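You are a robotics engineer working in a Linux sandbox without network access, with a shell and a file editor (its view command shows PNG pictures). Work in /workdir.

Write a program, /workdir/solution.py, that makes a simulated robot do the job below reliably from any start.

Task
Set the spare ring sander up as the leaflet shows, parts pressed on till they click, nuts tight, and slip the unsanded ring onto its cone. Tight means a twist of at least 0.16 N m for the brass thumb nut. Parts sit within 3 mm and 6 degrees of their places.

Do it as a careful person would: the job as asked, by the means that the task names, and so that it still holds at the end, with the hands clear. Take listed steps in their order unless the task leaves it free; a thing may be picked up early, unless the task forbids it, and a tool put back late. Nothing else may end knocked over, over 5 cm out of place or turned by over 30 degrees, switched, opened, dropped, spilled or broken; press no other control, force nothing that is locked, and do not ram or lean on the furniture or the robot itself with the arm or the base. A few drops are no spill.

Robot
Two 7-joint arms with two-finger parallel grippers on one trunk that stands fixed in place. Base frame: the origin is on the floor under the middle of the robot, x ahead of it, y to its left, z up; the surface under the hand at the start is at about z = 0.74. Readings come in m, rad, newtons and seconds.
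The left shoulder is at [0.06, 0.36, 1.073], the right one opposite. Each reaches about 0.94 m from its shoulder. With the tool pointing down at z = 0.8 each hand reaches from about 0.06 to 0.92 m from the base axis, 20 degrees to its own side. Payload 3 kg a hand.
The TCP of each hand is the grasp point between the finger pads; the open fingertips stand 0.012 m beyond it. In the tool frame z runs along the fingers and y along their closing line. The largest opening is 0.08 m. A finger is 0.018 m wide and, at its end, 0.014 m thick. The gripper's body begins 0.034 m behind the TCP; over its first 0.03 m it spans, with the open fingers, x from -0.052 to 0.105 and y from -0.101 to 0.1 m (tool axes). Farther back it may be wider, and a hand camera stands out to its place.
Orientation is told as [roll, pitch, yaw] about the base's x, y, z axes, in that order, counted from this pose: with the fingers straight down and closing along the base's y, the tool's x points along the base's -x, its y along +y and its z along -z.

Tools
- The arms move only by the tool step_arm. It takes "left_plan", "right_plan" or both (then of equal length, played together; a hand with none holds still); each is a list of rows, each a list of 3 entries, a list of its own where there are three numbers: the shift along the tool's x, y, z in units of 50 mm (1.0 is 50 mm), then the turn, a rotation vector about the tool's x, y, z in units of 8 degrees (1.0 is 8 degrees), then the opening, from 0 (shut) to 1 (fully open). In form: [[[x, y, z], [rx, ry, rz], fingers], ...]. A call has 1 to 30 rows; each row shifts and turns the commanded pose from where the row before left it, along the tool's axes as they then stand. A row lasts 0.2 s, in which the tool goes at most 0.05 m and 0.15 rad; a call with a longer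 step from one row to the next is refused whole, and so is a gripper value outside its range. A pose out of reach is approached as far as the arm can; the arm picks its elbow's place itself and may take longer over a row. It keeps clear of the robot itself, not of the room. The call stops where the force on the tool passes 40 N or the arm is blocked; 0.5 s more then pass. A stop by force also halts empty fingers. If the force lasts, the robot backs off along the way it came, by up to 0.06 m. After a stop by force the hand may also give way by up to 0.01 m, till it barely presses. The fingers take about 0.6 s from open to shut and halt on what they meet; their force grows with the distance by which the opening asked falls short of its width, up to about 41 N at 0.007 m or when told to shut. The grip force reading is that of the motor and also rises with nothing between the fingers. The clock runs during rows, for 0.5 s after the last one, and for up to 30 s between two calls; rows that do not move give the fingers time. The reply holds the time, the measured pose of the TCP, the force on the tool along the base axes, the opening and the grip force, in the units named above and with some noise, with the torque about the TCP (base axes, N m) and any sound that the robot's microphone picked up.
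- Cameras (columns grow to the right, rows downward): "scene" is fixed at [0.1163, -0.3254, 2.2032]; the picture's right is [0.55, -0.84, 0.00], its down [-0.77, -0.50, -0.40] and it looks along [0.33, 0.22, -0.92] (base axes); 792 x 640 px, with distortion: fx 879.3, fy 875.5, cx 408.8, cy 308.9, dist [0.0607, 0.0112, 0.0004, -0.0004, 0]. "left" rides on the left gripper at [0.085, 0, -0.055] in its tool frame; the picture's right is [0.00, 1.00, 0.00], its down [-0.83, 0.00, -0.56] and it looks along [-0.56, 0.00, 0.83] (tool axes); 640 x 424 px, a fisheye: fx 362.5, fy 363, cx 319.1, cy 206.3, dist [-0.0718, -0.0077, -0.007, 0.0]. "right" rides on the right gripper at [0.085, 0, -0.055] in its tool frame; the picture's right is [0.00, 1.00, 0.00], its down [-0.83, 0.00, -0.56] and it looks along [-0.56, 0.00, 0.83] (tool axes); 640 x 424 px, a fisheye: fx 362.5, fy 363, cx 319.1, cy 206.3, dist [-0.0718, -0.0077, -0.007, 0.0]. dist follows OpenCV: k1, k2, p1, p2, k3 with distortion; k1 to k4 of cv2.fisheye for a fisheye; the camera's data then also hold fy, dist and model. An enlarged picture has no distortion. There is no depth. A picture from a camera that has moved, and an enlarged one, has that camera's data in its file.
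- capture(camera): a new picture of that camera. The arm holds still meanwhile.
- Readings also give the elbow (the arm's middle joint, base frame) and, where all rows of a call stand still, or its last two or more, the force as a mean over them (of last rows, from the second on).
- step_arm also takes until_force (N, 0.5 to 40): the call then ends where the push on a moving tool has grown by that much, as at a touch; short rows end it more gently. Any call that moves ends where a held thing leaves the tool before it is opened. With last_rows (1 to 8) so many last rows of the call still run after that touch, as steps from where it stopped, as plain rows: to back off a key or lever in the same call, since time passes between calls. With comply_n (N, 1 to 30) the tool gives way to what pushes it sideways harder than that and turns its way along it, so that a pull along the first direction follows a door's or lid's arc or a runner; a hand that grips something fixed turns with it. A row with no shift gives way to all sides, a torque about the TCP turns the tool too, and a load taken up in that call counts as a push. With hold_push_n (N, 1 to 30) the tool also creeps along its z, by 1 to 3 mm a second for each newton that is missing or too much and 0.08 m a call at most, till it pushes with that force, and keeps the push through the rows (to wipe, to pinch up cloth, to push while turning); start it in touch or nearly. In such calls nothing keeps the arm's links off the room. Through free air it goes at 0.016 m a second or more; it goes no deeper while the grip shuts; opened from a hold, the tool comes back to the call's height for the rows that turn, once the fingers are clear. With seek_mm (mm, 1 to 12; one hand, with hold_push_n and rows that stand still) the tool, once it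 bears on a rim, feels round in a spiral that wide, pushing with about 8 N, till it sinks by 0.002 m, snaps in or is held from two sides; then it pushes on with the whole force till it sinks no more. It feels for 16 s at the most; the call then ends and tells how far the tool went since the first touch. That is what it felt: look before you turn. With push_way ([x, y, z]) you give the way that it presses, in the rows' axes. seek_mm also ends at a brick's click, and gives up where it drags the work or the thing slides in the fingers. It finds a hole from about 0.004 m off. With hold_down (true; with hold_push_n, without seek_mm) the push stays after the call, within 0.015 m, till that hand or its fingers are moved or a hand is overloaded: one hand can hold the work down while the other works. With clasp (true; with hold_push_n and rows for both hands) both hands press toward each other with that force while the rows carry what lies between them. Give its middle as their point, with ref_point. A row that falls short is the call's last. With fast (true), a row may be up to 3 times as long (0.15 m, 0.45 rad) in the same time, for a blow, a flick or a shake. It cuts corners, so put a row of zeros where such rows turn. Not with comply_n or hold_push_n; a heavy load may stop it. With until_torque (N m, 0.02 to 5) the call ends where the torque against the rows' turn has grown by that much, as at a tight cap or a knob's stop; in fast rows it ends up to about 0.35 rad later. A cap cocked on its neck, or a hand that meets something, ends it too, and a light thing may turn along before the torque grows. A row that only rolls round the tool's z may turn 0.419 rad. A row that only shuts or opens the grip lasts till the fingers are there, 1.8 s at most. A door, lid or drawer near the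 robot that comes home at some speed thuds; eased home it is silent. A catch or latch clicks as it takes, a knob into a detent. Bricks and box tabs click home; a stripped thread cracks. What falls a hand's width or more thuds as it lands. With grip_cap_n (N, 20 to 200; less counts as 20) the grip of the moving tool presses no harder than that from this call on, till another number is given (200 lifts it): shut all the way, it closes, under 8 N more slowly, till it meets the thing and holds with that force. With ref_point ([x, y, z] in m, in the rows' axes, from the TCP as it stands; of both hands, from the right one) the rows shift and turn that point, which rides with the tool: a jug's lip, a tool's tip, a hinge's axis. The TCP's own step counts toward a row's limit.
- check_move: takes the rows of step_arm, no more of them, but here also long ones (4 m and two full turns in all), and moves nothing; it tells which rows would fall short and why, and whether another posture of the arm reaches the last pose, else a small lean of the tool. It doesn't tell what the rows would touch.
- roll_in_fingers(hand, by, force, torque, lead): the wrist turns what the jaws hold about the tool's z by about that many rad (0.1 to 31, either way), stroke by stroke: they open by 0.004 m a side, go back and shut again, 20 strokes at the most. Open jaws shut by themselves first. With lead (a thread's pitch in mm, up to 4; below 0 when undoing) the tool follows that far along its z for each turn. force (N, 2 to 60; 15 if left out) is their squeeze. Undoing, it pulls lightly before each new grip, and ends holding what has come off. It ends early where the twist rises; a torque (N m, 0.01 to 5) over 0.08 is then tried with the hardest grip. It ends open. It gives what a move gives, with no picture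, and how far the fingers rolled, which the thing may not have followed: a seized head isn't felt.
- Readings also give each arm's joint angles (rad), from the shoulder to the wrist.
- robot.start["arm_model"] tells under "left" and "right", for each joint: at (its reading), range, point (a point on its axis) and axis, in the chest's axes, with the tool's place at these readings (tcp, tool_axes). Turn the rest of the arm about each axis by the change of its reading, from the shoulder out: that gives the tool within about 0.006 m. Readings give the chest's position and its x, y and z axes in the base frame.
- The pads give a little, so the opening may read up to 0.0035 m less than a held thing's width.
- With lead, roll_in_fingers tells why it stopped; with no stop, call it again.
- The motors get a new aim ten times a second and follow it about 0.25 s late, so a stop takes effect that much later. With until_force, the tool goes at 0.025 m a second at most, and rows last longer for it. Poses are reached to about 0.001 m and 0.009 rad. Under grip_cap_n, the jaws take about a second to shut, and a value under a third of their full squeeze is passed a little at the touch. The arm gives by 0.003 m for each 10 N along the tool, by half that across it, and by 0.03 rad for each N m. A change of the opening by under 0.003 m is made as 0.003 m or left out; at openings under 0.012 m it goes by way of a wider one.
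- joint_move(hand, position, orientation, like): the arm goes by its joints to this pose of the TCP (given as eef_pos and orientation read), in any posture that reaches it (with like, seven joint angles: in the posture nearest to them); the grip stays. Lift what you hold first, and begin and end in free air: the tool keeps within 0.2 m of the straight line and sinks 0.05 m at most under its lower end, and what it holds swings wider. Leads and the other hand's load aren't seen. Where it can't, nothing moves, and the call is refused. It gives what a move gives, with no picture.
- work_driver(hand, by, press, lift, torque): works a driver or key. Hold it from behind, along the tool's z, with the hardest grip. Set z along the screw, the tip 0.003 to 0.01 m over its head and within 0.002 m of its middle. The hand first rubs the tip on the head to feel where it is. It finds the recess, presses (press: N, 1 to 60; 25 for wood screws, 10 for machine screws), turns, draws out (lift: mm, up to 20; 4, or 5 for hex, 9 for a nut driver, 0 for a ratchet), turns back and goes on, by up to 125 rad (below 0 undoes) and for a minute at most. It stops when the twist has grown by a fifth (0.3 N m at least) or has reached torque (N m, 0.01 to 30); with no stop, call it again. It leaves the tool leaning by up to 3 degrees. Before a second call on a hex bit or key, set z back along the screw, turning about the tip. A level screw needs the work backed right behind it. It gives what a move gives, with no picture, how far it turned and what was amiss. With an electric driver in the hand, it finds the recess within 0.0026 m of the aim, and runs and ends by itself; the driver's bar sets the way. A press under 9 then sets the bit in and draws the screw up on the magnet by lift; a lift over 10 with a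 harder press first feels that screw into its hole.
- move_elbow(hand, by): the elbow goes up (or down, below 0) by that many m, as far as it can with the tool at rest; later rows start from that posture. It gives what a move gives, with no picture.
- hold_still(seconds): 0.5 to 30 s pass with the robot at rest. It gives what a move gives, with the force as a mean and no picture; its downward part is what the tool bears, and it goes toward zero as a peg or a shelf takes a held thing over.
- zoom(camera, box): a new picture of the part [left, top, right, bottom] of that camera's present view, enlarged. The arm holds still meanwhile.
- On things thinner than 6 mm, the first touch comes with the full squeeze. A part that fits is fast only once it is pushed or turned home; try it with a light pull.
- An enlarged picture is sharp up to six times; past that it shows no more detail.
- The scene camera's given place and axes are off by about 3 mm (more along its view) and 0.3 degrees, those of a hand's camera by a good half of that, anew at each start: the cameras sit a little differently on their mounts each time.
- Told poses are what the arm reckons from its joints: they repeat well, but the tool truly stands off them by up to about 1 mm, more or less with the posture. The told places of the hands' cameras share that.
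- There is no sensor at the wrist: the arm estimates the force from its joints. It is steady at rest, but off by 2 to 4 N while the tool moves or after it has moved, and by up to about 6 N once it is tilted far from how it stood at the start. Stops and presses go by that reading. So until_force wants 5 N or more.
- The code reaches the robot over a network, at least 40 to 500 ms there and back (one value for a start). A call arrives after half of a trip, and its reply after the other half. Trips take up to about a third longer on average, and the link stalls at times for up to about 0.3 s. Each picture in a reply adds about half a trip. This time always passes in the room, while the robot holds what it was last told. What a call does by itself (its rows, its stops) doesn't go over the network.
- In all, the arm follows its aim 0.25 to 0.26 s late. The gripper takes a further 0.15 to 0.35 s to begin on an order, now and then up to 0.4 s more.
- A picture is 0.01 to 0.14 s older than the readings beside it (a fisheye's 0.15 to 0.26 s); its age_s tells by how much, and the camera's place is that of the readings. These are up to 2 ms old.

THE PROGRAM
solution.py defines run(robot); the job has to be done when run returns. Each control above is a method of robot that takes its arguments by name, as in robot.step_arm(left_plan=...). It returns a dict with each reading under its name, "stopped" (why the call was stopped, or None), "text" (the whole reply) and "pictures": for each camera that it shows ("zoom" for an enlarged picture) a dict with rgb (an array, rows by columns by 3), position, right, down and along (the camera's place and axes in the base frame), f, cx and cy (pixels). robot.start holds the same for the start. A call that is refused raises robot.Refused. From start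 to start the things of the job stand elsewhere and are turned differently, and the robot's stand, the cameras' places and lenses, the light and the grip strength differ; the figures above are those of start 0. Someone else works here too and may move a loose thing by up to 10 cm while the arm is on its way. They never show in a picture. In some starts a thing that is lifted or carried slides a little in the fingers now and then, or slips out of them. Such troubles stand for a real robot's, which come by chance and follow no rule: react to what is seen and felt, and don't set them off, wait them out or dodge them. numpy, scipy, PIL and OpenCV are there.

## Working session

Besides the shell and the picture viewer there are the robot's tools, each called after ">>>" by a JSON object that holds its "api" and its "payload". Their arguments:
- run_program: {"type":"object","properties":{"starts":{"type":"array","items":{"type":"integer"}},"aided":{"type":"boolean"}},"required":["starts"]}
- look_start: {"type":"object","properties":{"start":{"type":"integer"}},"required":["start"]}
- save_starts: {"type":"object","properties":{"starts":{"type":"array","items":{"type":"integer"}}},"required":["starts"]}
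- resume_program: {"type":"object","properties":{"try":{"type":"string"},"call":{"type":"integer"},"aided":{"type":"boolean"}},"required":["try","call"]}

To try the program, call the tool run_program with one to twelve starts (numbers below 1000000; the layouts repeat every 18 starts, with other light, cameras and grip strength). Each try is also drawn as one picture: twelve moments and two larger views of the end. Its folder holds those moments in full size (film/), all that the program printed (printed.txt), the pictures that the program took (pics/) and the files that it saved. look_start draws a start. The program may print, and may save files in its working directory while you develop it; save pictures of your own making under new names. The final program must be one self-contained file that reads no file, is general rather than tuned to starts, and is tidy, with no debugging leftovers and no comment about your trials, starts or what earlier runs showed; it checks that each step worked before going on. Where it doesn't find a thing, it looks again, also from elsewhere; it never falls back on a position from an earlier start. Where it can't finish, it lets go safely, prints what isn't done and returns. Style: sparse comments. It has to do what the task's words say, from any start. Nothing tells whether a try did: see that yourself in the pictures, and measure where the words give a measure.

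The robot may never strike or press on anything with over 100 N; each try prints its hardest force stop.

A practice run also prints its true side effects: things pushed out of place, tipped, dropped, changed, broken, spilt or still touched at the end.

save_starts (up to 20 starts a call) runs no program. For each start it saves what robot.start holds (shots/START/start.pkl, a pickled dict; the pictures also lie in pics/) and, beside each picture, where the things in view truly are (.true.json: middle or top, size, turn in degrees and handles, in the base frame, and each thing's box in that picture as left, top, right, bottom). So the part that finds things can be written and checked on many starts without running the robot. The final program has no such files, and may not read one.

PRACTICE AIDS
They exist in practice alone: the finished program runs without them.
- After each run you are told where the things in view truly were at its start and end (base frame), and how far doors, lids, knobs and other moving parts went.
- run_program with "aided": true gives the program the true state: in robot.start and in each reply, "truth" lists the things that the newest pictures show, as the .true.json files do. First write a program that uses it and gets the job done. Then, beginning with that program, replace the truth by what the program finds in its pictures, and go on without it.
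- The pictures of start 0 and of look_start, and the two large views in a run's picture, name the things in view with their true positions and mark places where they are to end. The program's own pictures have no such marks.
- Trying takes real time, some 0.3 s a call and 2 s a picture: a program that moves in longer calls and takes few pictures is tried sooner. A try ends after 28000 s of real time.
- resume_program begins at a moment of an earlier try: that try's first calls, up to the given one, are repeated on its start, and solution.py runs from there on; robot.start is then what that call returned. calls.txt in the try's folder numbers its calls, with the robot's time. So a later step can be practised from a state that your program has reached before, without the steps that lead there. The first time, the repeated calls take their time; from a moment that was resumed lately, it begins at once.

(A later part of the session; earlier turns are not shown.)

>>> {"api": "run_program", "payload": {"starts": [0,7,13,5], "aided": true}}

```text
start 0: the program ran to its end; ended at 477 s after 187 calls; force stops 0; side effects: none; picture: runs/034_start0/film.png
truly, at the start (base frame, m): blue dust pan middle [0.694, -0.442, 0.758], turned -9.0 degrees; unsanded ring middle [0.562, -0.33, 0.759], turned 90.0 degrees; steel flange middle [0.562, 0.17, 0.765], turned -90.0 degrees; emery drum middle [0.562, 0.355, 0.774], turned -90.0 degrees; hard felt wheel middle [0.562, 0.23, 0.772], turned -90.0 degrees; steel flange middle [0.562, 0.295, 0.765], turned -90.0 degrees; capacitor cover middle [0.794, 0.223, 0.761], turned 61.0 degrees; steel taper middle [0.562, -0.027, 0.76], turned -118.0 degrees; sandpaper cone middle [0.562, -0.18, 0.761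], turned 90.0 degrees; brass clamp ring middle [0.562, -0.275, 0.762], turned -180.0 degrees; black locking collar middle [0.562, 0.105, 0.761], turned 0.0 degrees; black capacitor middle [0.82, 0.389, 0.753], turned -22.0 degrees; brass thumb nut middle [0.723, 0.422, 0.748], turned 116.0 degrees; brass thumb nut middle [0.367, 0.169, 0.748], turned 14.0 degrees
truly, at the end (base frame, m): blue dust pan middle [0.694, -0.442, 0.758], turned -9.0 degrees; unsanded ring middle [0.562, -0.33, 0.759], turned 90.0 degrees; steel flange middle [0.562, 0.17, 0.765], turned -90.0 degrees; emery drum middle [0.562, 0.355, 0.774], turned -90.0 degrees; hard felt wheel middle [0.562, 0.23, 0.772], turned -90.0 degrees; steel flange middle [0.562, 0.295, 0.765], turned -90.0 degrees; capacitor cover middle [0.737, 0.05, 0.923], turned -89.0 degrees; steel taper middle [0.562, -0.027, 0.76], turned -118.0 degrees; sandpaper cone middle [0.562, -0.18, 0.761], turned 90.0 degrees; brass clamp ring middle [0.562, -0.275, 0.762], turned -180.0 degrees; black locking collar middle [0.562, 0.105, 0.761], turned 0.0 degrees; black capacitor middle [0.736, 0.05, 0.919], turned 91.0 degrees; brass thumb nut middle [0.723, 0.422, 0.748], turned 116.0 degrees; brass thumb nut middle [0.367, 0.169, 0.748], turned 14.0 degrees; large plain band middle [0.552, 0.624, 0.745], turned -50.0 degrees
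[True, True]

start 7: the program ran to its end; ended at 1164 s after 341 calls; force stops 0; side effects: none; picture: runs/034_start7/film.png
truly, at the start (base frame, m): blue dust pan middle [0.651, -0.475, 0.758], turned -164.0 degrees; unsanded ring middle [0.562, -0.33, 0.759], turned 90.0 degrees; steel flange middle [0.562, 0.17, 0.765], turned -90.0 degrees; emery drum middle [0.562, 0.355, 0.774], turned -90.0 degrees; hard felt wheel middle [0.562, 0.23, 0.772], turned -90.0 degrees; steel flange middle [0.562, 0.295, 0.765], turned -90.0 degrees; capacitor cover middle [0.735, 0.466, 0.761], turned -140.0 degrees; steel taper middle [0.562, -0.027, 0.76], turned -118.0 degrees; sandpaper cone middle [0.562, -0.18, 0.761], turned 90.0 degrees; brass clamp ring middle [0.562, -0.275, 0.762], turned -180.0 degrees; black locking collar middle [0.562, 0.105, 0.761], turned 0.0 degrees; black capacitor middle [0.823, 0.303, 0.753], turned -154.0 degrees; brass thumb nut middle [0.738, 0.311, 0.748], turned -46.0 degrees; brass thumb nut middle [0.673, 0.182, 0.748], turned -178.0 degrees
truly, at the end (base frame, m): blue dust pan middle [0.651, -0.475, 0.758], turned -164.0 degrees; unsanded ring middle [0.562, -0.33, 0.759], turned 90.0 degrees; steel flange middle [0.562, 0.17, 0.765], turned -90.0 degrees; emery drum middle [0.562, 0.355, 0.774], turned -90.0 degrees; hard felt wheel middle [0.562, 0.23, 0.772], turned -90.0 degrees; steel flange middle [0.562, 0.295, 0.765], turned -90.0 degrees; capacitor cover middle [0.741, 0.248, 0.768], turned -117.0 degrees; steel taper middle [0.506, 0.059, 0.756], turned 78.0 degrees; sandpaper cone middle [0.562, -0.18, 0.761], turned 90.0 degrees; brass clamp ring middle [0.562, -0.275, 0.762],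 turned -180.0 degrees; black locking collar middle [0.562, 0.105, 0.761], turned 0.0 degrees; black capacitor middle [0.737, 0.05, 0.919], turned 90.0 degrees; brass thumb nut middle [0.677, 0.204, 0.748], turned 148.0 degrees; large plain band middle [0.552, 0.624, 0.745], turned -50.0 degrees
capacitor cover: it is not where it was
capacitor cover: it slipped out of the fingers
[True, False]

start 13: the program ran to its end; ended at 477 s after 171 calls; force stops 0; side effects: none; picture: runs/034_start13/film.png
truly, at the start (base frame, m): blue dust pan middle [0.727, -0.54, 0.758], turned -100.0 degrees; unsanded ring middle [0.562, -0.43, 0.759], turned 90.0 degrees; steel flange middle [0.562, 0.07, 0.765], turned -90.0 degrees; emery drum middle [0.562, 0.255, 0.774], turned -90.0 degrees; hard felt wheel middle [0.562, 0.13, 0.772], turned -90.0 degrees; steel flange middle [0.562, 0.195, 0.765], turned -90.0 degrees; capacitor cover middle [0.848, 0.163, 0.761], turned 14.0 degrees; steel taper middle [0.562, -0.127, 0.76], turned -118.0 degrees; sandpaper cone middle [0.562, -0.28, 0.761], turned 90.0 degrees; brass clamp ring middle [0.562, -0.375, 0.762], turned -180.0 degrees; black locking collar middle [0.562, 0.005, 0.761], turned 0.0 degrees; black capacitor middle [0.822, 0.244, 0.753], turned 38.0 degrees; brass thumb nut middle [0.841, 0.328, 0.748], turned 74.0 degrees; brass thumb nut middle [0.707, 0.076, 0.748], turned -70.0 degrees
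truly, at the end (base frame, m): blue dust pan middle [0.727, -0.54, 0.758], turned -100.0 degrees; unsanded ring middle [0.562, -0.43, 0.759], turned 90.0 degrees; steel flange middle [0.562, 0.07, 0.765], turned -90.0 degrees; emery drum middle [0.562, 0.255, 0.774], turned -90.0 degrees; hard felt wheel middle [0.562, 0.13, 0.772], turned -90.0 degrees; steel flange middle [0.562, 0.195, 0.765], turned -90.0 degrees; capacitor cover middle [0.737, -0.049, 0.923], turned 90.0 degrees; steel taper middle [0.562, -0.127, 0.76], turned -1.0 degrees; sandpaper cone middle [0.562, -0.28, 0.761], turned 90.0 degrees; brass clamp ring middle [0.562, -0.375, 0.762], turned -180.0 degrees; black locking collar middle [0.562, 0.005, 0.761], turned 0.0 degrees; black capacitor middle [0.737, -0.05, 0.918], turned 90.0 degrees; brass thumb nut middle [0.841, 0.328, 0.748], turned 74.0 degrees; brass thumb nut middle [0.707, 0.076, 0.748], turned -70.0 degrees; large plain band middle [0.552, 0.524, 0.745], turned -50.0 degrees; medium plain band middle [0.554, 0.593, 0.745], turned -46.0 degrees
[True, True]

start 5: the program ran to its end; ended at 500 s after 203 calls; force stops 0; side effects: none; picture: runs/034_start5/film.png
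truly, at the start (base frame, m): blue dust pan middle [0.626, -0.516, 0.758], turned -54.0 degrees; unsanded ring middle [0.562, -0.38, 0.759], turned 90.0 degrees; steel flange middle [0.562, 0.12, 0.765], turned -90.0 degrees; emery drum middle [0.562, 0.305, 0.774], turned -90.0 degrees; hard felt wheel middle [0.562, 0.18, 0.772], turned -90.0 degrees; steel flange middle [0.562, 0.245, 0.765], turned -90.0 degrees; capacitor cover middle [0.79, 0.275, 0.761], turned 60.0 degrees; steel taper middle [0.562, -0.077, 0.76], turned -118.0 degrees; sandpaper cone middle [0.562, -0.23, 0.761], turned 90.0 degrees; brass clamp ring middle [0.562, -0.325, 0.762], turned -180.0 degrees; black locking collar middle [0.562, 0.055, 0.761], turned 0.0 degrees; black capacitor middle [0.773, 0.436, 0.753], turned -154.0 degrees; brass thumb nut middle [0.634, 0.275, 0.748], turned 13.0 degrees; brass thumb nut middle [0.693, 0.329, 0.748], turned 163.0 degrees
truly, at the end (base frame, m): blue dust pan middle [0.626, -0.516, 0.758], turned -54.0 degrees; unsanded ring middle [0.562, -0.38, 0.759], turned 90.0 degrees; steel flange middle [0.562, 0.12, 0.765], turned -90.0 degrees; emery drum middle [0.562, 0.305, 0.774], turned -90.0 degrees; hard felt wheel middle [0.562, 0.18, 0.772], turned -90.0 degrees; steel flange middle [0.562, 0.245, 0.765], turned -90.0 degrees; capacitor cover middle [0.736, 0.0, 0.923], turned -90.0 degrees; steel taper middle [0.562, -0.077, 0.76], turned -118.0 degrees; sandpaper cone middle [0.562, -0.23, 0.761], turned 90.0 degrees; brass clamp ring middle [0.562, -0.325, 0.762], turned -180.0 degrees; black locking collar middle [0.562, 0.055, 0.761], turned 0.0 degrees; black capacitor middle [0.737, 0.0, 0.919], turned 89.0 degrees; brass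 thumb nut middle [0.634, 0.275, 0.748], turned 13.0 degrees; brass thumb nut middle [0.693, 0.329, 0.748], turned 163.0 degrees; large plain band middle [0.552, 0.574, 0.745], turned -50.0 degrees; medium plain band middle [0.554, 0.643, 0.745], turned -46.0 degrees
capacitor cover: it is not where it was
[True, True]
```

```bash
cd /workdir; ls runs | tail -8; for s in 7 5; do echo "=== $s"; f=$(ls -d runs/034_start$s*)/log.txt; wc -l $f; awk '/== upset/{p=1} p' $f | cut -c1-200 | head -90; done
```

```text
033_start0
033_start12
033_start5
033_start6
034_start0
034_start13
034_start5
034_start7
=== 7
707 runs/034_start7/log.txt
245 == upset [1.57 0.00 0.00] -140/40 -60/-50 0.05
257 fit capacitor cover [104] share 0.96 moved [0.86 1.01 0.97] [0.00 0.00 -0.04 0.02 0.01 0.00] true-est [-2.06 -1.07 -0.26]
260 approach left -0.17 side [-1.23 -0.06 -0.05] of 10 F [-2.40 -0.70 0.50] False
264 gripped 46.9 for 46.8
268 HEARD [heard: thud]
268 STOPPED stopped in row 14 (left hand): the held thing left the tool; the commanded pose is now the measured one
268 TROUBLE upset it slipped out of the fingers
268 == find capacitor cover
278 fit capacitor cover [114 116] share 0.18 moved [2.98 -0.43 5.75] [-1.45 0.28 4.99 0.00 -0.00 0.00] true-est [153.4 -353.6 1.11]
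278 fit capacitor cover [114 116] share 0.22 moved [-1.07 1.56 2.86] [0.86 -1.34 0.31 0.00 -0.00 -0.00] true-est [170.8 -352.9 4.00]
278 fit capacitor cover [114 116] share 0.15 moved [-4.90 0.39 2.92] [-1.76 1.04 -4.34 0.00 0.00 -0.00] true-est [169.3 -338.4 1.53]
278 fit capacitor cover [114 116] share 0.23 moved [-0.95 0.10 6.77] [0.75 -0.20 -0.14 -0.00 0.00 -0.00] true-est [154.7 -351.4 -2.31]
278 fit capacitor cover [114 116] share 0.27 moved [-8.95 2.00 4.46] [2.20 -0.60 -4.86 0.00 -0.00 0.00] true-est [181.4 -353.3 -0.00]
278 fit capacitor cover [114 116] share 0.25 moved [-2.85 8.76 -3.20] [1.74 5.38 -7.71 -0.00 -0.00 -0.00] true-est [170.0 -354.7 10.1]
278 fit capacitor cover [114 116] share 0.42 moved [0.79 1.04 -1.93] [2.27 -1.39 0.07 0.00 -0.00 -0.00] true-est [128.9 -355.0 -24.2]
278 fit capacitor cover [114 116] share 0.29 moved [-1.14 0.36 5.05] [2.67 -3.43 -3.76 0.00 -0.00 -0.00] true-est [170.9 -351.7 1.81]
278 fit capacitor cover [114 116] share 0.41 moved [1.49 -5.30 2.20] [-3.28 1.59 -0.13 0.00 0.00 -0.00] true-est [171.0 -335.4 2.26]
278 fit capacitor cover [114 116] share 0.38 moved [-1.47 -0.09 0.59] [0.47 0.25 0.01 0.00 -0.00 -0.00] true-est [131.2 -353.9 -26.7]
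278 fit capacitor cover [114 116] share 0.34 moved [3.68 10.6 2.66] [0.27 -0.87 -1.79 0.00 0.00 0.00] true-est [126.0 -364.6 -28.8]
278 fit capacitor cover [114 116] share 0.24 moved [-3.10 2.94 0.43] [1.54 -2.86 -3.24 -0.00 0.00 0.00] true-est [167.5 -356.9 -26.6]
278 fit capacitor cover [114 116] share 0.29 moved [0.33 1.13 0.00] [0.00 0.00 0.00 0.00 0.00 0.00] true-est [170.6 -336.5 4.45]
278 fit capacitor cover [114 116] share 0.29 moved [0.33 1.13 0.00] [0.00 0.00 0.00 0.00 0.00 0.00] true-est [170.6 -336.5 4.45]
278 fit capacitor cover [114 116] share 0.29 moved [0.32 1.13 0.00] [0.00 0.00 -0.00 0.00 0.00 -0.00] true-est [170.6 -336.5 4.46]
278 fit capacitor cover [114] share 0.48 moved [0.17 -0.09 0.01] [-0.20 0.11 -0.00 -0.00 0.00 -0.00] true-est [170.5 -336.4 4.44]
278 fit capacitor cover [116] share 0.10 moved [-0.17 0.12 -0.02] [0.02 0.02 0.11 0.00 0.00 0.00] true-est [170.8 -336.6 4.47]
278 identify [585.2 573.2 772.9] share 0.29 [570.4 584.5 763.5] up [-1.00 0.00 -0.00]
292 fit capacitor cover [118 120] share 0.22 moved [-0.55 2.58 -1.68] [-0.91 0.21 0.04 -0.00 0.00 0.00] true-est [115.4 -236.7 6.14]
292 fit capacitor cover [118 120] share 0.08 moved [0.28 3.71 0.65] [-1.85 -1.23 4.66 -0.00 0.00 -0.00] true-est [146.6 -187.1 -26.8]
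292 fit capacitor cover [118 120] share 0.49 moved [-0.56 1.50 -6.30] [2.05 0.15 5.04 0.00 -0.00 0.00] true-est [115.4 -184.9 10.8]
292 fit capacitor cover [118 120] share 0.32 moved [7.43 4.74 -0.44] [-1.83 0.06 -14.9 0.00 -0.00 0.00] true-est [115.4 -236.2 4.89]
292 fit capacitor cover [118 120] share 0.47 moved [-0.56 4.91 3.48] [0.65 0.26 -4.96 0.00 -0.00 0.00] true-est [115.4 -247.0 0.98]
292 fit capacitor cover [118 120] share 0.06 moved [2.79 -1.42 0.80] [2.20 -0.30 2.85 -0.00 0.00 -0.00] true-est [146.8 -181.9 -26.9]
292 fit capacitor cover [118 120] share 0.18 moved [-1.62 -4.41 2.20] [1.13 0.23 0.02 0.00 -0.00 0.00] true-est [145.9 -181.6 4.66]
292 fit capacitor cover [118 120] share 0.24 moved [-2.17 -1.40 -2.71] [-9.45 -4.27 1.00 -0.00 -0.00 0.00] true-est [159.8 -182.0 -23.4]
292 fit capacitor cover [118 120] share 0.11 moved [3.79 -0.91 -0.13] [-1.43 -0.02 4.25 -0.00 0.00 0.00] true-est [135.1 -235.9 6.98]
292 fit capacitor cover [118 120] share 0.11 moved [3.94 3.07 -2.12] [-3.04 0.04 -0.19 0.00 -0.00 0.00] true-est [145.6 -186.4 -24.0]
292 fit capacitor cover [118 120] share 0.11 moved [7.97 -2.16 0.57] [-0.27 0.03 -1.28 -0.00 -0.00 0.00] true-est [128.3 -234.6 6.28]
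292 fit capacitor cover [118 120] share 0.17 moved [1.35 2.91 -3.48] [-4.88 -2.23 7.82 -0.00 0.00 -0.00] true-est [132.2 -239.7 10.3]
292 fit capacitor cover [118 120] share 0.45 moved [0.77 0.79 -0.01] [0.00 0.00 -0.04 0.00 0.00 0.00] true-est [114.6 -247.8 4.47]
292 fit capacitor cover [118 120] share 0.45 moved [0.77 0.79 -0.01] [0.00 0.00 -0.04 0.00 0.00 0.00] true-est [114.6 -247.8 4.47]
292 fit capacitor cover [118 120] share 0.45 moved [0.77 0.78 -0.01] [0.00 0.00 -0.04 0.00 -0.00 0.00] true-est [114.6 -247.8 4.47]
292 fit capacitor cover [118] share 0.03 moved [-0.06 0.05 -0.03] [-0.00 0.01 0.05 -0.00 -0.00 0.00] true-est [114.7 -247.9 4.50]
292 fit capacitor cover [120] share 0.70 moved [-0.68 0.01 -0.00] [-0.01 0.23 0.03 -0.00 -0.00 -0.00] true-est [115.3 -247.8 4.47]
292 identify [597.4 461.4 1046.6] share 0.37 [626.4 495.8 763.5] up [1.00 0.00 0.00]
310 fit capacitor cover [124 126] share 0.38 moved [1.55 0.71 -4.33] [0.78 -0.33 9.96 0.00 0.00 -0.00] true-est [151.3 -291.6 8.79]
310 fit capacitor cover [124 126] share 0.26 moved [4.29 1.87 -5.15] [0.65 -2.47 0.08 -0.00 -0.00 0.00] true-est [135.2 -330.2 12.0]
310 fit capacitor cover [124 126] share 0.22 moved [1.61 -2.98 1.41] [0.72 -0.20 -5.00 0.00 -0.00 0.00] true-est [148.5 -336.0 5.44]
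310 fit capacitor cover [124 126] share 0.18 moved [2.25 -4.52 0.86] [-0.30 0.27 1.88 0.00 -0.00 0.00] true-est [118.5 -307.8 3.59]
310 fit capacitor cover [124 126] share 0.18 moved [0.54 -4.11 0.58] [-0.23 -1.48 5.93 -0.00 -0.00 -0.00] true-est [117.5 -308.2 3.87]
310 fit capacitor cover [124 126] share 0.41 moved [-3.17 -5.05 -4.38] [0.78 -0.95 -5.01 -0.00 0.00 -0.00] true-est [137.3 -291.2 -21.8]
310 fit capacitor cover [124 126] share 0.19 moved [-7.60 -7.41 -6.31] [0.76 -0.37 -0.63 -0.00 0.00 -0.00] true-est [152.4 -288.9 -19.8]
310 fit capacitor cover [124 126] share 0.33 moved [4.78 -5.04 -4.44] [0.63 -2.54 4.99 0.00 0.00 -0.00] true-est [145.3 -291.2 -21.7]
310 fit capacitor cover [124 126] share 0.14 moved [-4.45 -5.28 -5.09] [-2.28 -1.18 -5.48 -0.00 -0.00 0.00] true-est [151.9 -312.4 9.55]
310 fit capacitor cover [124 126] share 0.30 moved [-1.81 -1.15 -6.69] [-4.56 5.87 -4.67 0.00 0.00 -0.00] true-est [154.6 -337.9 13.5]
310 fit capacitor cover [124 126] share 0.16 moved [-0.24 -5.19 0.12] [-2.15 -0.87 -2.62 -0.00 0.00 0.00] true-est [153.0 -328.5 6.74]
310 fit capacitor cover [124 126] share 0.33 moved [5.85 -5.05 -4.61] [0.44 -2.36 14.9 0.00 -0.00 -0.00] true-est [147.0 -291.2 -21.5]
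310 fit capacitor cover [124 126] share 0.22 moved [8.36 -0.62 0.06] [0.00 0.00 -0.05 -0.00 -0.00 -0.00] true-est [128.9 -290.6 -26.2]
310 fit capacitor cover [124 126] share 0.22 moved [7.61 -0.62 0.03] [0.00 0.00 0.00 0.00 0.00 0.00] true-est [129.7 -290.6 -26.2]
310 fit capacitor cover [124 126] share 0.22 moved [7.61 -0.62 0.03] [0.00 0.00 0.00 0.00 0.00 0.00] true-est [129.7 -290.6 -26.2]
310 fit capacitor cover [124] share 0.60 moved [-0.16 -0.00 -0.00] [-0.01 0.12 -0.00 -0.00 -0.00 -0.00] true-est [137.4 -291.2 -21.8]
310 fit capacitor cover [126] share 0.13 moved [0.04 0.03 -0.00] [-0.00 -0.06 0.08 -0.00 -0.00 -0.00] true-est [137.2 -291.2 -21.8]
310 identify [618.2 558.2 815.7] share 0.36 [603.7 539.2 793.5] up [0.02 -1.00 0.01]
324 fit capacitor cover [128 130] share 0.58 moved [1.68 0.60 6.91] [-3.61 -7.25 -1.69 0.00 -0.00 0.00] true-est [3.42 -1.55 -0.06]
324 fit capacitor cover [128 130] share 0.54 moved [0.77 2.44 4.30] [-0.79 1.47 -2.42 -0.00 -0.00 0.00] true-est [4.34 -0.71 0.15]
324 fit capacitor cover [128 130] share 0.48 moved [-2.40 1.99 7.40] [-2.41 -4.88 3.41 0.00 -0.00 0.00] true-est [4.83 -2.94 -2.95]
324 fit capacitor cover [128 130] share 0.58 moved [0.04 -0.91 5.74] [-0.60 -0.22 -6.99 -0.00 0.00 0.00] true-est [5.07 -0.04 -1.28]
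324 fit capacitor cover [128 130] share 0.45 moved [-4.73 -5.26 6.25] [-6.09 -2.41 -7.56 -0.00 -0.00 0.00] true-est [9.83 6.98 -1.79]
324 fit capacitor cover [128 130] share 0.57 moved [2.56 3.95 3.12] [-4.46 -6.79 8.29 0.00 -0.00 0.00] true-est [2.55 -2.23 3.74]
324 fit capacitor cover [128 130] share 0.48 moved [0.65 3.68 4.02] [-0.59 -2.00 -1.57 0.00 0.00 0.00] true-est [1.79 0.71 2.83]
324 fit capacitor cover [128 130] share 0.48 moved [3.07 4.80 5.99] [-0.85 -3.39 3.60 0.00 0.00 0.00] true-est [2.04 -0.41 0.87]
324 fit capacitor cover [128 130] share 0.38 moved [-4.76 -1.00 5.61] [-0.93 -7.12 -1.09 0.00 -0.00 -0.00] true-est [20.5 18.8 -31.8]
324 fit capacitor cover [128 130] share 0.41 moved [-3.64 -2.01 -3.92] [0.92 -8.11 7.03 -0.00 0.00 -0.00] true-est [-1.94 -23.0 -22.2]
324 fit capacitor cover [128 130] share 0.26 moved [-2.17 -1.47 3.62] [0.46 -7.07 -3.96 -0.00 0.00 0.00] true-est [-11.4 -31.5 -29.8]
324 fit capacitor cover [128 130] share 0.28 moved [-2.79 -4.61 2.29] [-2.22 -6.89 -1.46 0.00 0.00 -0.00] true-est [-13.5 -28.4 -28.4]
324 fit capacitor cover [128 130] share 0.36 moved [0.28 -2.21 -0.05] [0.00 0.00 0.04 -0.00 -0.00 -0.00] true-est [2.26 -0.02 6.90]
324 fit capacitor cover [128 130] share 0.36 moved [0.28 -2.21 -0.05] [0.00 0.00 0.04 -0.00 -0.00 -0.00] true-est [2.26 -0.03 6.91]
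324 fit capacitor cover [128 130] share 0.36 moved [0.29 -2.20 -0.04] [0.00 0.00 0.04 -0.00 -0.00 -0.00] true-est [2.26 -0.03 6.90]
324 fit capacitor cover [128] share 0.63 moved [0.06 0.07 0.10] [0.12 -0.17 0.04 0.00 -0.00 0.00] true-est [2.48 -2.31 3.63]
324 fit capacitor cover [130] share 0.55 moved [-0.21 -0.16 -0.31] [-0.11 0.13 0.01 -0.01 0.00 -0.00] true-est [2.76 -2.07 4.05]
324 identify [747.2 252.2 772.9] share 0.59 [738.5 250.2 764.3] up [-0.14 -0.01 -0.99]
346 fit capacitor cover [134 136] share 0.19 moved [7.29 2.32 -2.69] [7.83 -2.39 0.18 0.00 -0.00 -0.00] true-est [35.1 19.7 -23.4]
346 fit capacitor cover [134 136] share 0.16 moved [-3.16 -6.65 4.91] [0.76 5.07 -3.07 0.00 0.00 0.00] true-est [96.3 20.7 -31.1]
346 fit capacitor cover [134 136] share 0.07 moved [-0.27 -2.10 0.29] [-0.67 0.88 0.39 0.00 0.00 -0.00] true-est [88.1 -15.9 4.17]
346 fit capacitor cover [134 136] share 0.12 moved [3.31 3.18 -0.61] [-0.95 -3.49 -2.38 0.00 -0.00 0.00] true-est [33.7 13.5 -25.5]
346 fit capacitor cover [134 136] share 0.39 moved [-0.36 -7.62 -2.31] [-0.24 8.53 -0.12 0.00 0.00 0.00] true-est [69.5 -10.4 6.77]
346 fit capacitor cover [134 136] share 0.25 moved [0.75 -1.07 4.84] [0.96 0.47 -1.42 -0.00 0.00 0.00] true-est [49.6 -16.9 2.02]
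346 fit capacitor cover [134 136] share 0.19 moved [13.2 -11.3 3.18] [-0.32 -2.53 -2.00 -0.00 0.00 -0.00] true-est [23.9 33.3 1.28]
346 fit capacitor cover [134 136] share 0.21 moved [-1.72 -1.40 1.70] [3.11 -2.67 -5.40 -0.00 0.00 0.00] true-est [54.8 -3.25 5.16]
346 fit capacitor cover [134 136] share 0.26 moved [-2.90 -2.91 -2.89] [-0.82 -4.98 2.57 -0.00 -0.00 0.00] true-est [69.3 22.3 -23.3]
346 fit capacitor cover [134 136] share 0.22 moved [10.1 -9.14 4.79] [2.72 2.96 3.25 0.00 0.00 -0.00] true-est [26.9 31.2 -0.33]
=== 5
233 runs/034_start5/log.txt
256 == upset [1.57 0.00 0.00] -120/-30 -90/60 0.05
264 off [1.52 -0.84 -1.86] 0.37
264 fit capacitor cover [110] share 0.91 moved [0.26 1.40 -0.56] [0.00 0.00 0.02 -0.00 -0.00 -0.00] true-est [-1.30 -0.17 -0.04]
268 approach left 0.09 side [0.60 -0.05 0.00] of 10 F [0.00 0.90 0.90] False
271 gripped 47.0 for 46.8
277 fit capacitor cover [117] share 0.80 moved [-0.59 0.13 0.14] [0.26 0.14 0.56 0.01 -0.00 -0.01] true-est [-0.60 0.92 0.46]
281 approach left -0.90 side [0.31 0.05 0.00] of 10 F [0.30 0.20 -1.20] False
284 approach left 0.71 side [0.52 0.15 0.00] of 6 F [1.10 -0.20 3.60] False
287 == upset [3.14 0.00 0.00] 90/55 120/-35 0.05
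293 off [-1.49 0.56 -1.07] 0.27
301 fit capacitor cover [125] share 0.80 moved [0.52 -1.37 -0.08] [0.00 0.00 0.02 0.00 -0.00 -0.00] true-est [0.10 1.35 0.24]
305 approach left 0.57 side [0.28 0.07 -0.00] of 10 F [-3.10 -0.50 0.80] False
308 gripped 47.0 for 46.8
313 fit capacitor cover [132] share 0.83 moved [-0.84 0.18 0.32] [0.20 -0.20 0.37 0.01 -0.00 -0.01] true-est [0.85 0.12 0.31]
317 approach left -0.33 side [0.67 0.52 -0.00] of 10 F [2.10 -0.50 0.40] False
320 approach left 0.97 side [0.17 0.41 -0.00] of 6 F [1.30 0.00 2.30] False
323 UPSET DONE [0.00 -0.00 -1.00]
323 == find capacitor cover
330 fit capacitor cover [140 142] share 0.64 moved [0.67 0.54 -1.04] [-0.17 -0.09 0.71 0.00 -0.00 -0.00] true-est [-0.69 1.36 1.20]
330 fit capacitor cover [140 142] share 0.67 moved [-0.05 0.20 2.66] [-0.64 -0.30 0.84 0.00 -0.01 0.01] true-est [0.03 1.70 -4.89]
330 fit capacitor cover [140 142] share 0.74 moved [0.67 0.44 -1.05] [0.15 0.30 -9.31 0.00 -0.00 -0.00] true-est [-0.69 1.46 1.21]
330 fit capacitor cover [140 142] share 0.61 moved [-0.32 0.02 -1.00] [-0.53 0.07 -4.09 -0.00 -0.00 -0.00] true-est [0.30 1.89 -1.24]
330 fit capacitor cover [140 142] share 0.62 moved [0.91 0.78 2.27] [1.40 -3.65 5.88 0.00 -0.00 -0.01] true-est [-0.93 1.12 -4.51]
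330 fit capacitor cover [140 142] share 0.66 moved [-2.69 0.21 2.64] [-0.60 -0.36 5.83 0.00 -0.01 0.01] true-est [0.00 1.69 -4.88]
330 fit capacitor cover [140 142] share 0.85 moved [0.60 -2.10 4.06] [-0.32 -0.04 0.71 0.02 -0.01 -0.00] true-est [-0.62 1.33 -3.89]
330 fit capacitor cover [140 142] share 0.36 moved [4.47 5.43 -2.42] [1.81 -4.75 -15.3 -0.00 -0.00 0.00] true-est [-15.2 23.2 -30.4]
330 fit capacitor cover [140 142] share 0.35 moved [4.85 1.27 -1.04] [5.34 -4.80 0.01 0.00 0.00 0.00] true-est [-7.54 22.0 -31.8]
330 fit capacitor cover [140 142] share 0.73 moved [-1.67 -4.48 0.20] [-0.82 1.53 -9.24 -0.00 -0.00 -0.00] true-est [-1.02 1.05 -0.04]
330 fit capacitor cover [140 142] share 0.31 moved [2.50 2.53 -5.01] [2.72 -6.00 0.06 0.00 -0.00 0.00] true-est [10.8 -11.3 -27.8]
330 fit capacitor cover [140 142] share 0.27 moved [0.99 1.33 0.74] [6.42 -3.92 4.74 -0.00 0.00 0.00] true-est [15.0 -15.5 -33.6]
330 fit capacitor cover [140 142] share 0.68 moved [0.07 0.00 -0.69] [0.00 0.00 0.02 0.00 -0.01 -0.00] true-est [-0.76 1.46 0.85]
330 fit capacitor cover [140 142] share 0.69 moved [0.07 0.00 -0.69] [0.00 0.00 0.02 0.00 -0.01 -0.00] true-est [-0.76 1.46 0.85]
330 fit capacitor cover [140 142] share 0.68 moved [0.07 0.00 -0.69] [0.00 0.00 0.02 0.00 -0.01 -0.00] true-est [-0.76 1.46 0.85]
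330 fit capacitor cover [140] share 0.71 moved [-0.12 0.10 -0.43] [0.04 -0.04 -0.01 0.00 -0.00 -0.00] true-est [-0.64 1.36 1.29]
330 fit capacitor cover [142] share 0.60 moved [-0.05 0.18 -0.10] [0.07 0.13 -0.01 0.00 -0.00 -0.00] true-est [-0.71 1.28 0.96]
330 identify [397.6 142.4 769.2] share 0.65 [397.8 139.5 760.1] up [-0.00 -0.00 -1.00]
343 fit capacitor cover [144 146] share 0.71 moved [1.20 1.69 -1.34] [-0.92 -0.26 0.64 0.01 -0.00 0.00] true-est [-0.52 1.16 1.50]
343 fit capacitor cover [144 146] share 0.68 moved [1.87 0.48 0.63] [2.85 -2.13 -3.89 -0.00 0.00 -0.00] true-est [-1.19 2.37 -2.87]
343 fit capacitor cover [144 146] share 0.71 moved [1.19 1.68 -1.34] [-0.90 -0.32 -9.34 0.01 -0.00 0.00] true-est [-0.51 1.17 1.50]
343 fit capacitor cover [144 146] share 0.78 moved [0.97 6.30 8.20] [3.07 -0.13 0.91 -0.00 -0.00 0.00] true-est [-0.30 -3.45 -10.4]
343 fit capacitor cover [144 146] share 0.71 moved [-0.42 1.81 5.25] [-0.70 -1.89 5.84 -0.00 -0.00 -0.00] true-est [1.09 1.04 -7.49]
343 fit capacitor cover [144 146] share 0.84 moved [-4.19 1.81 4.61] [-0.28 0.27 0.65 0.01 -0.00 -0.00] true-est [-0.47 1.04 -4.45]
343 fit capacitor cover [144 146] share 0.69 moved [-1.17 1.26 -3.39] [1.24 -0.39 -8.74 -0.00 -0.00 -0.00] true-est [-0.83 1.59 1.15]
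343 fit capacitor cover [144 146] share 0.84 moved [-1.52 4.48 4.61] [-0.28 0.27 -4.35 0.01 -0.00 -0.00] true-est [-0.47 1.05 -4.45]
343 fit capacitor cover [144 146] share 0.31 moved [2.73 4.65 -2.08] [3.70 -5.55 -1.91 0.00 0.00 0.00] true-est [-2.06 11.6 -30.8]
343 fit capacitor cover [144 146] share 0.30 moved [1.84 2.63 3.28] [4.61 -5.01 1.56 0.00 0.00 -0.00] true-est [4.18 2.89 -36.1]
343 fit capacitor cover [144 146] share 0.32 moved [-0.27 -3.48 -0.10] [-0.70 0.38 -0.95 0.00 0.00 0.00] true-est [-7.06 27.7 -32.7]
343 fit capacitor cover [144 146] share 0.25 moved [-1.82 4.40 -1.28] [-8.47 6.03 4.61 0.00 -0.00 -0.00] true-est [-5.51 -1.54 -31.6]
343 fit capacitor cover [144 146] share 0.71 moved [0.00 0.17 -0.70] [0.00 0.00 -0.01 0.00 -0.00 -0.00] true-est [-0.52 1.00 0.86]
343 fit capacitor cover [144 146] share 0.70 moved [0.02 0.14 -0.75] [0.00 0.00 -0.02 0.00 -0.00 -0.00] true-est [-0.53 1.03 0.91]
343 fit capacitor cover [144 146] share 0.63 moved [-0.06 0.30 -0.48] [0.00 0.00 0.03 0.00 -0.00 -0.00] true-est [-0.45 0.87 0.64]
343 fit capacitor cover [144] share 0.76 moved [0.08 0.12 -0.11] [-0.07 -0.08 0.07 0.00 -0.00 -0.00] true-est [-0.60 0.88 0.97]
343 fit capacitor cover [146] share 0.70 moved [0.02 -0.29 0.03] [-0.65 -0.37 0.03 0.00 0.00 0.00] true-est [-0.54 1.29 0.83]
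343 identify [415.6 109.4 815.4] share 0.73 [397.5 140.0 760.1] up [-0.00 0.00 -1.00]
343 == carry capacitor cover right 121/-35 > 120/55 False 1.94
357 fit capacitor cover [148] share 0.69 moved [-0.08 0.00 -0.40] [0.00 0.00 0.09 -0.01 0.00 -0.00] true-est [-0.44 1.00 1.26]
360 approach left 0.14 side [-0.30 -0.04 0.00] of 10 F [0.80 -1.00 1.20] False
363 gripped 47.2 for 46.8
368 fit capacitor cover [155] share 0.13 moved [-0.85 -0.07 0.08] [-0.11 1.20 -0.51 -0.00 -0.00 -0.00] true-est [-0.26 1.46 47.2]
368 fit capacitor cover [155] share 0.11 moved [-0.07 -0.08 0.40] [-0.07 -1.44 -0.57 -0.00 -0.00 0.00] true-est [-0.63 2.07 47.1]
372 approach left 0.10 side [0.27 -0.06 0.00] of 10 F [-1.60 1.40 1.20] False
375 approach left -0.10 side [-0.23 0.14 0.00] of 6 F [-2.10 0.90 1.50] False
378 == carry capacitor cover right -60/55 > 120/-35 False 2.15
401 fit capacitor cover [162] share 0.08 moved [-0.34 -0.16 0.01] [0.00 0.00 0.32 0.00 0.00 -0.00] true-est [6.73 -27.9 0.15]
401 TROUBLE capacitor cover it is not where it was
401 == find capacitor cover
409 fit capacitor cover [166 168] share 0.82 moved [2.15 -1.06 -0.26] [-0.10 -0.16 3.66 -0.01 0.00 -0.00] true-est [0.51 -0.04 0.42]
409 fit capacitor cover [166 168] share 0.74 moved [1.94 -1.39 -3.84] [-0.21 -0.39 3.07 -0.01 -0.00 0.01] true-est [0.72 -2.39 4.01]
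409 fit capacitor cover [166 168] share 0.58 moved [3.95 -1.43 2.27] [0.78 2.50 3.13 -0.00 -0.00 0.00] true-est [1.37 -2.34 -2.11]
409 fit capacitor cover [166 168] share 0.73 moved [2.92 -0.44 0.08] [0.21 0.58 -2.59 -0.01 0.00 -0.00] true-est [2.41 -0.67 0.08]
409 fit capacitor cover [166 168] share 0.27 moved [1.28 -1.12 0.81] [-1.26 2.89 0.86 0.00 -0.00 0.00] true-est [-20.0 2.68 13.9]
409 fit capacitor cover [166 168] share 0.38 moved [-2.89 -1.71 -4.09] [-0.03 0.09 0.42 -0.00 -0.00 0.00] true-est [0.20 14.0 34.8]
409 fit capacitor cover [166 168] share 0.19 moved [-3.51 0.68 -9.48] [-0.97 2.85 2.46 -0.00 -0.00 -0.00] true-est [-15.2 3.56 42.6]
409 fit capacitor cover [166 168] share 0.33 moved [-3.89 -3.14 2.60] [-1.60 -1.24 0.43 -0.00 0.00 0.00] true-est [-12.2 26.1 28.2]
409 fit capacitor cover [166 168] share 0.22 moved [-2.67 -3.78 1.81] [0.45 0.38 0.60 0.00 0.00 0.00] true-est [-2.69 13.4 31.4]
409 fit capacitor cover [166 168] share 0.33 moved [-3.90 -0.47 2.55] [-1.52 -1.31 -4.57 0.00 0.00 0.00] true-est [-12.1 26.1 28.2]
409 fit capacitor cover [166 168] share 0.27 moved [-5.51 -0.83 -1.01] [-1.72 -1.74 -9.58 0.00 -0.00 -0.00] true-est [-13.2 23.8 34.2]
409 fit capacitor cover [166 168] share 0.25 moved [1.08 1.65 1.88] [-1.45 -0.49 -3.53 0.00 0.00 -0.00] true-est [-17.1 24.0 31.3]
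409 fit capacitor cover [166 168] share 0.80 moved [-0.11 0.05 -0.24] [0.00 0.00 0.03 -0.01 -0.00 -0.00] true-est [0.61 -0.10 0.40]
409 fit capacitor cover [166 168] share 0.81 moved [-0.11 0.06 -0.24] [0.00 0.00 0.03 -0.01 -0.00 -0.00] true-est [0.61 -0.10 0.40]
409 fit capacitor cover [166 168] share 0.80 moved [-0.11 0.05 -0.24] [0.00 0.00 0.02 -0.01 -0.00 -0.00] true-est [0.61 -0.10 0.40]
409 fit capacitor cover [166] share 0.84 moved [-0.07 0.11 -0.02] [-0.03 0.07 -0.75 0.00 -0.00 -0.00] true-est [0.68 -0.21 0.42]
409 fit capacitor cover [168] share 0.84 moved [0.25 -0.12 -0.19] [-0.02 -0.07 0.04 -0.00 -0.00 -0.00] true-est [0.36 0.02 0.59]
409 identify [403.6 109.4 815.4] share 0.84 [402.4 113.1 793.6] up [-0.00 1.00 0.00]
409 == carry capacitor cover right -11/55 > 150/-35 False 1.98
433 fit capacitor cover [170] share 0.81 moved [-0.29 -0.13 0.02] [0.00 0.00 -0.75 0.01 0.00 -0.01] true-est [0.90 0.03 0.37]
437 approach left 0.30 side [0.12 0.34 -0.00] of 10 F [-2.60 -2.30 -1.20] False
440 gripped 47.0 for 46.8
447 fit capacitor cover [177] share 0.83 moved [-0.08 0.14 0.67] [0.43 0.22 0.31 0.01 -0.00 -0.01] true-est [1.23 -0.37 0.58]
451 approach left 0.11 side [-0.02 0.04 -0.00] of 10 F [0.30 -0.80 -0.50] False
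```

```bash
cd /workdir; wc -l src/*.py; cat dev/x7.py
```

```text
   209 src/a_core.py
   211 src/b_models.py
   311 src/c_vision.py
   224 src/d_arm.py
   380 src/e_plan.py
   519 src/f_job.py
    42 src/z_dev.py
  1896 total


def lay_in(job, part, frame, rest, leads_on=lambda f: True):
    bench, kind = job.bench, part.kind
    takes = [Choices(bench, arm, part, frame @ kind.twins) for arm in job.arms]
    for place in bench.free_spots(part, [frame[:3, 3], bench.motor[:3, 3]], 10)[:4]:
        frames, costs = kind.set_down(turn(rest), place)
        puts = [Choices(bench, t.arm, part, frames, extra=costs[:, None] + np.where(t.best < np.inf, 0, np.inf)) for t in takes]
        for _ in range(6):
            move = best_of(takes, puts)
            if not move: break
            if leads_on(move.frame): return move
            for put in puts: put.forbid(move.frame)
def to_rest(job, part, rest, then=None):
    for _ in range(3):
        move = lay_in(job, part, part.frame, rest, lambda f: then is None or lay_in(job, part, f, then))
        if not move: log('== upset impossible'); return
        log('== upset', rest, describe(move.source[0]), describe(move.target[0]), move.width)
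        if job.take(part, move):
            job.set_down(move.arm, move); return
def run(robot):
    job = Job(robot); job.survey()
    for lost in sorted(job.bench.parts, key=lambda each: each.kind is not PAN):
        if lost.frame is None: job.find(lost)
    job.mount(job.bench.parts[0])
    part = job.bench.parts[1]
    goal = ON_EDGE if int(round(job.bench.motor[1, 3] / 0.05)) % 2 else UPSET
    try:
        to_rest(job, part, ON_SIDE, goal)
        to_rest(job, part, goal)
    except Trouble as e: log('TROUBLE upset', e)
    if part.frame is not None:
        log('UPSET DONE', part.frame[2, :3]); part.hint, part.frame = part.frame[:3, 3], None
    job.mount(part)
    job.finish()
    print([p.done for p in job.bench.parts[:2]])
```

```bash
cd /workdir; awk '/== upset/{p=1} p' runs/034_start7/log.txt | grep -v " fit " | cut -c1-170 | head -90; echo; grep -c . runs/034_start7/printed.txt; tail -5 runs/034_start7/printed.txt | cut -c1-300; ls runs/034_start7
```

```text
245 == upset [1.57 0.00 0.00] -140/40 -60/-50 0.05
260 approach left -0.17 side [-1.23 -0.06 -0.05] of 10 F [-2.40 -0.70 0.50] False
264 gripped 46.9 for 46.8
268 HEARD [heard: thud]
268 STOPPED stopped in row 14 (left hand): the held thing left the tool; the commanded pose is now the measured one
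268 TROUBLE upset it slipped out of the fingers
268 == find capacitor cover
278 identify [585.2 573.2 772.9] share 0.29 [570.4 584.5 763.5] up [-1.00 0.00 -0.00]
292 identify [597.4 461.4 1046.6] share 0.37 [626.4 495.8 763.5] up [1.00 0.00 0.00]
310 identify [618.2 558.2 815.7] share 0.36 [603.7 539.2 793.5] up [0.02 -1.00 0.01]
324 identify [747.2 252.2 772.9] share 0.59 [738.5 250.2 764.3] up [-0.14 -0.01 -0.99]
346 identify [675.2 237.2 815.7] share 0.40 [671.5 258.4 765.6] up [0.99 -0.00 0.15]
369 identify [960.2 486.2 815.7] share 0.17 [956.9 510.7 761.1] up [0.00 0.00 1.00]
403 identify [909.2 543.2 815.7] share 0.28 [912.0 551.7 763.1] up [1.00 -0.00 -0.00]
423 identify [561.2 615.2 815.7] share 0.44 [543.4 614.6 795.9] up [-0.00 1.00 -0.08]
442 identify [717.2 222.2 815.7] share 0.54 [739.6 250.3 763.6] up [-0.15 0.01 -0.99]
462 identify [864.2 546.2 815.7] share 0.30 [861.9 579.8 794.3] up [0.00 1.00 0.00]
485 identify [558.2 648.2 815.7] share 0.62 [552.7 676.7 779.8] up [1.00 -0.01 0.04]
509 identify [627.2 648.2 815.7] share 0.49 [604.5 636.7 761.4] up [0.00 0.00 1.00]
580 identify [879.2 -569.8 815.7] share 0.74 [876.3 -565.8 765.5] up [-1.00 -0.00 -0.10]
580 == carry capacitor cover right 0/-5/6 > 180/-5 False 5.13
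593 TROUBLE capacitor cover it is not where it was
593 == find capacitor cover
607 identify [876.3 -565.8 765.5] share 0.74 [883.6 -565.8 764.5] up [-0.99 0.01 -0.11]
607 == rake capacitor cover right 90/35
627 approach left -0.06 side [-0.59 -0.22 0.01] of 10 F [-0.20 0.60 -0.30] False
630 gripped 22.1 for 23.0
632 stroke 2/-56/-19 [145.4 -616.0] [-77.3 -20.5]
645 approach left 0.57 side [0.16 0.53 0.15] of 5 F [-3.50 -0.80 -1.50] False
652 == find capacitor cover
662 identify [806.3 -586.3 764.5] share 0.38 [801.9 -599.9 794.1] up [-0.00 -1.00 0.00]
680 identify [954.2 -566.8 815.7] share 0.44 [925.9 -565.2 795.4] up [0.02 1.00 -0.09]
704 identify [606.2 -551.8 815.7] share 0.36 [596.4 -573.9 763.5] up [-1.00 0.00 0.00]
748 identify [684.2 198.2 815.7] share 0.72 [667.2 226.7 763.5] up [1.00 -0.00 0.00]
748 stroke -155/-3/-9 [-70.9 176.5] [-12.9 48.3]
774 approach left 0.37 side [-0.41 0.61 -0.25] of 5 F [-0.10 0.20 -1.90] False
780 == find capacitor cover
792 identify [714.2 210.2 815.7] share 0.48 [738.5 247.6 764.6] up [-1.00 0.00 -0.00]
814 identify [654.4 275.0 763.5] share 0.63 [626.7 265.3 764.0] up [1.00 -0.01 0.06]
850 identify [729.2 249.2 772.9] share 0.61 [740.3 250.9 768.3] up [0.96 -0.00 0.29]
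874 identify [939.2 126.2 815.7] share 0.10 [967.7 131.0 761.2] up [-0.00 -0.00 1.00]
896 identify [588.2 552.2 772.9] share 0.51 [604.9 597.5 794.0] up [0.00 -1.00 0.00]
920 identify [987.2 54.2 815.7] share 0.30 [959.4 31.2 761.0] up [0.00 0.00 1.00]
951 identify [570.2 516.2 815.7] share 0.41 [554.9 544.9 779.1] up [0.03 -0.00 1.00]
1015 identify [603.2 -554.8 815.7] share 0.43 [627.5 -558.8 797.2] up [0.02 1.00 0.09]
1035 identify [762.2 -554.8 815.7] share 0.32 [753.2 -579.9 766.6] up [-0.99 -0.03 0.14]
1054 HEARD [heard: thud, thud]
1054 STOPPED stopped in row 23 (right hand): the held thing left the tool; the commanded pose is now the measured one
1054 TROUBLE capacitor cover it slipped out of the fingers
1054 == find steel taper
1061 identify [693.7 96.7 984.7] share 0.41 [661.6 75.9 910.2] up [-1.00 0.00 -0.09]
1082 identify [693.7 96.7 984.7] share 0.34 [680.1 70.7 747.8] up [-1.00 -0.00 -0.09]
1102 identify [543.2 84.2 757.8] share 0.64 [505.6 57.5 748.7] up [-1.00 -0.02 -0.09]
1127 identify [567.2 39.2 757.8] share 0.44 [535.7 55.2 752.9] up [-1.00 -0.01 -0.09]
1138 identify [474.2 153.2 757.8] share 0.46 [513.5 134.7 748.0] up [-1.00 0.00 -0.09]
1138 == carry capacitor cover left 91/30/-3 > -60/-60 False 6.70
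1159 TROUBLE capacitor cover it is not where it was

3
capacitor cover: it is not where it was
capacitor cover: it slipped out of the fingers
[True, False]
calls.log
calls.txt
film
film.png
fits.jsonl
log.txt
pics
printed.txt
solution.py
state1054.pkl
state1159.pkl
state593.pkl
```

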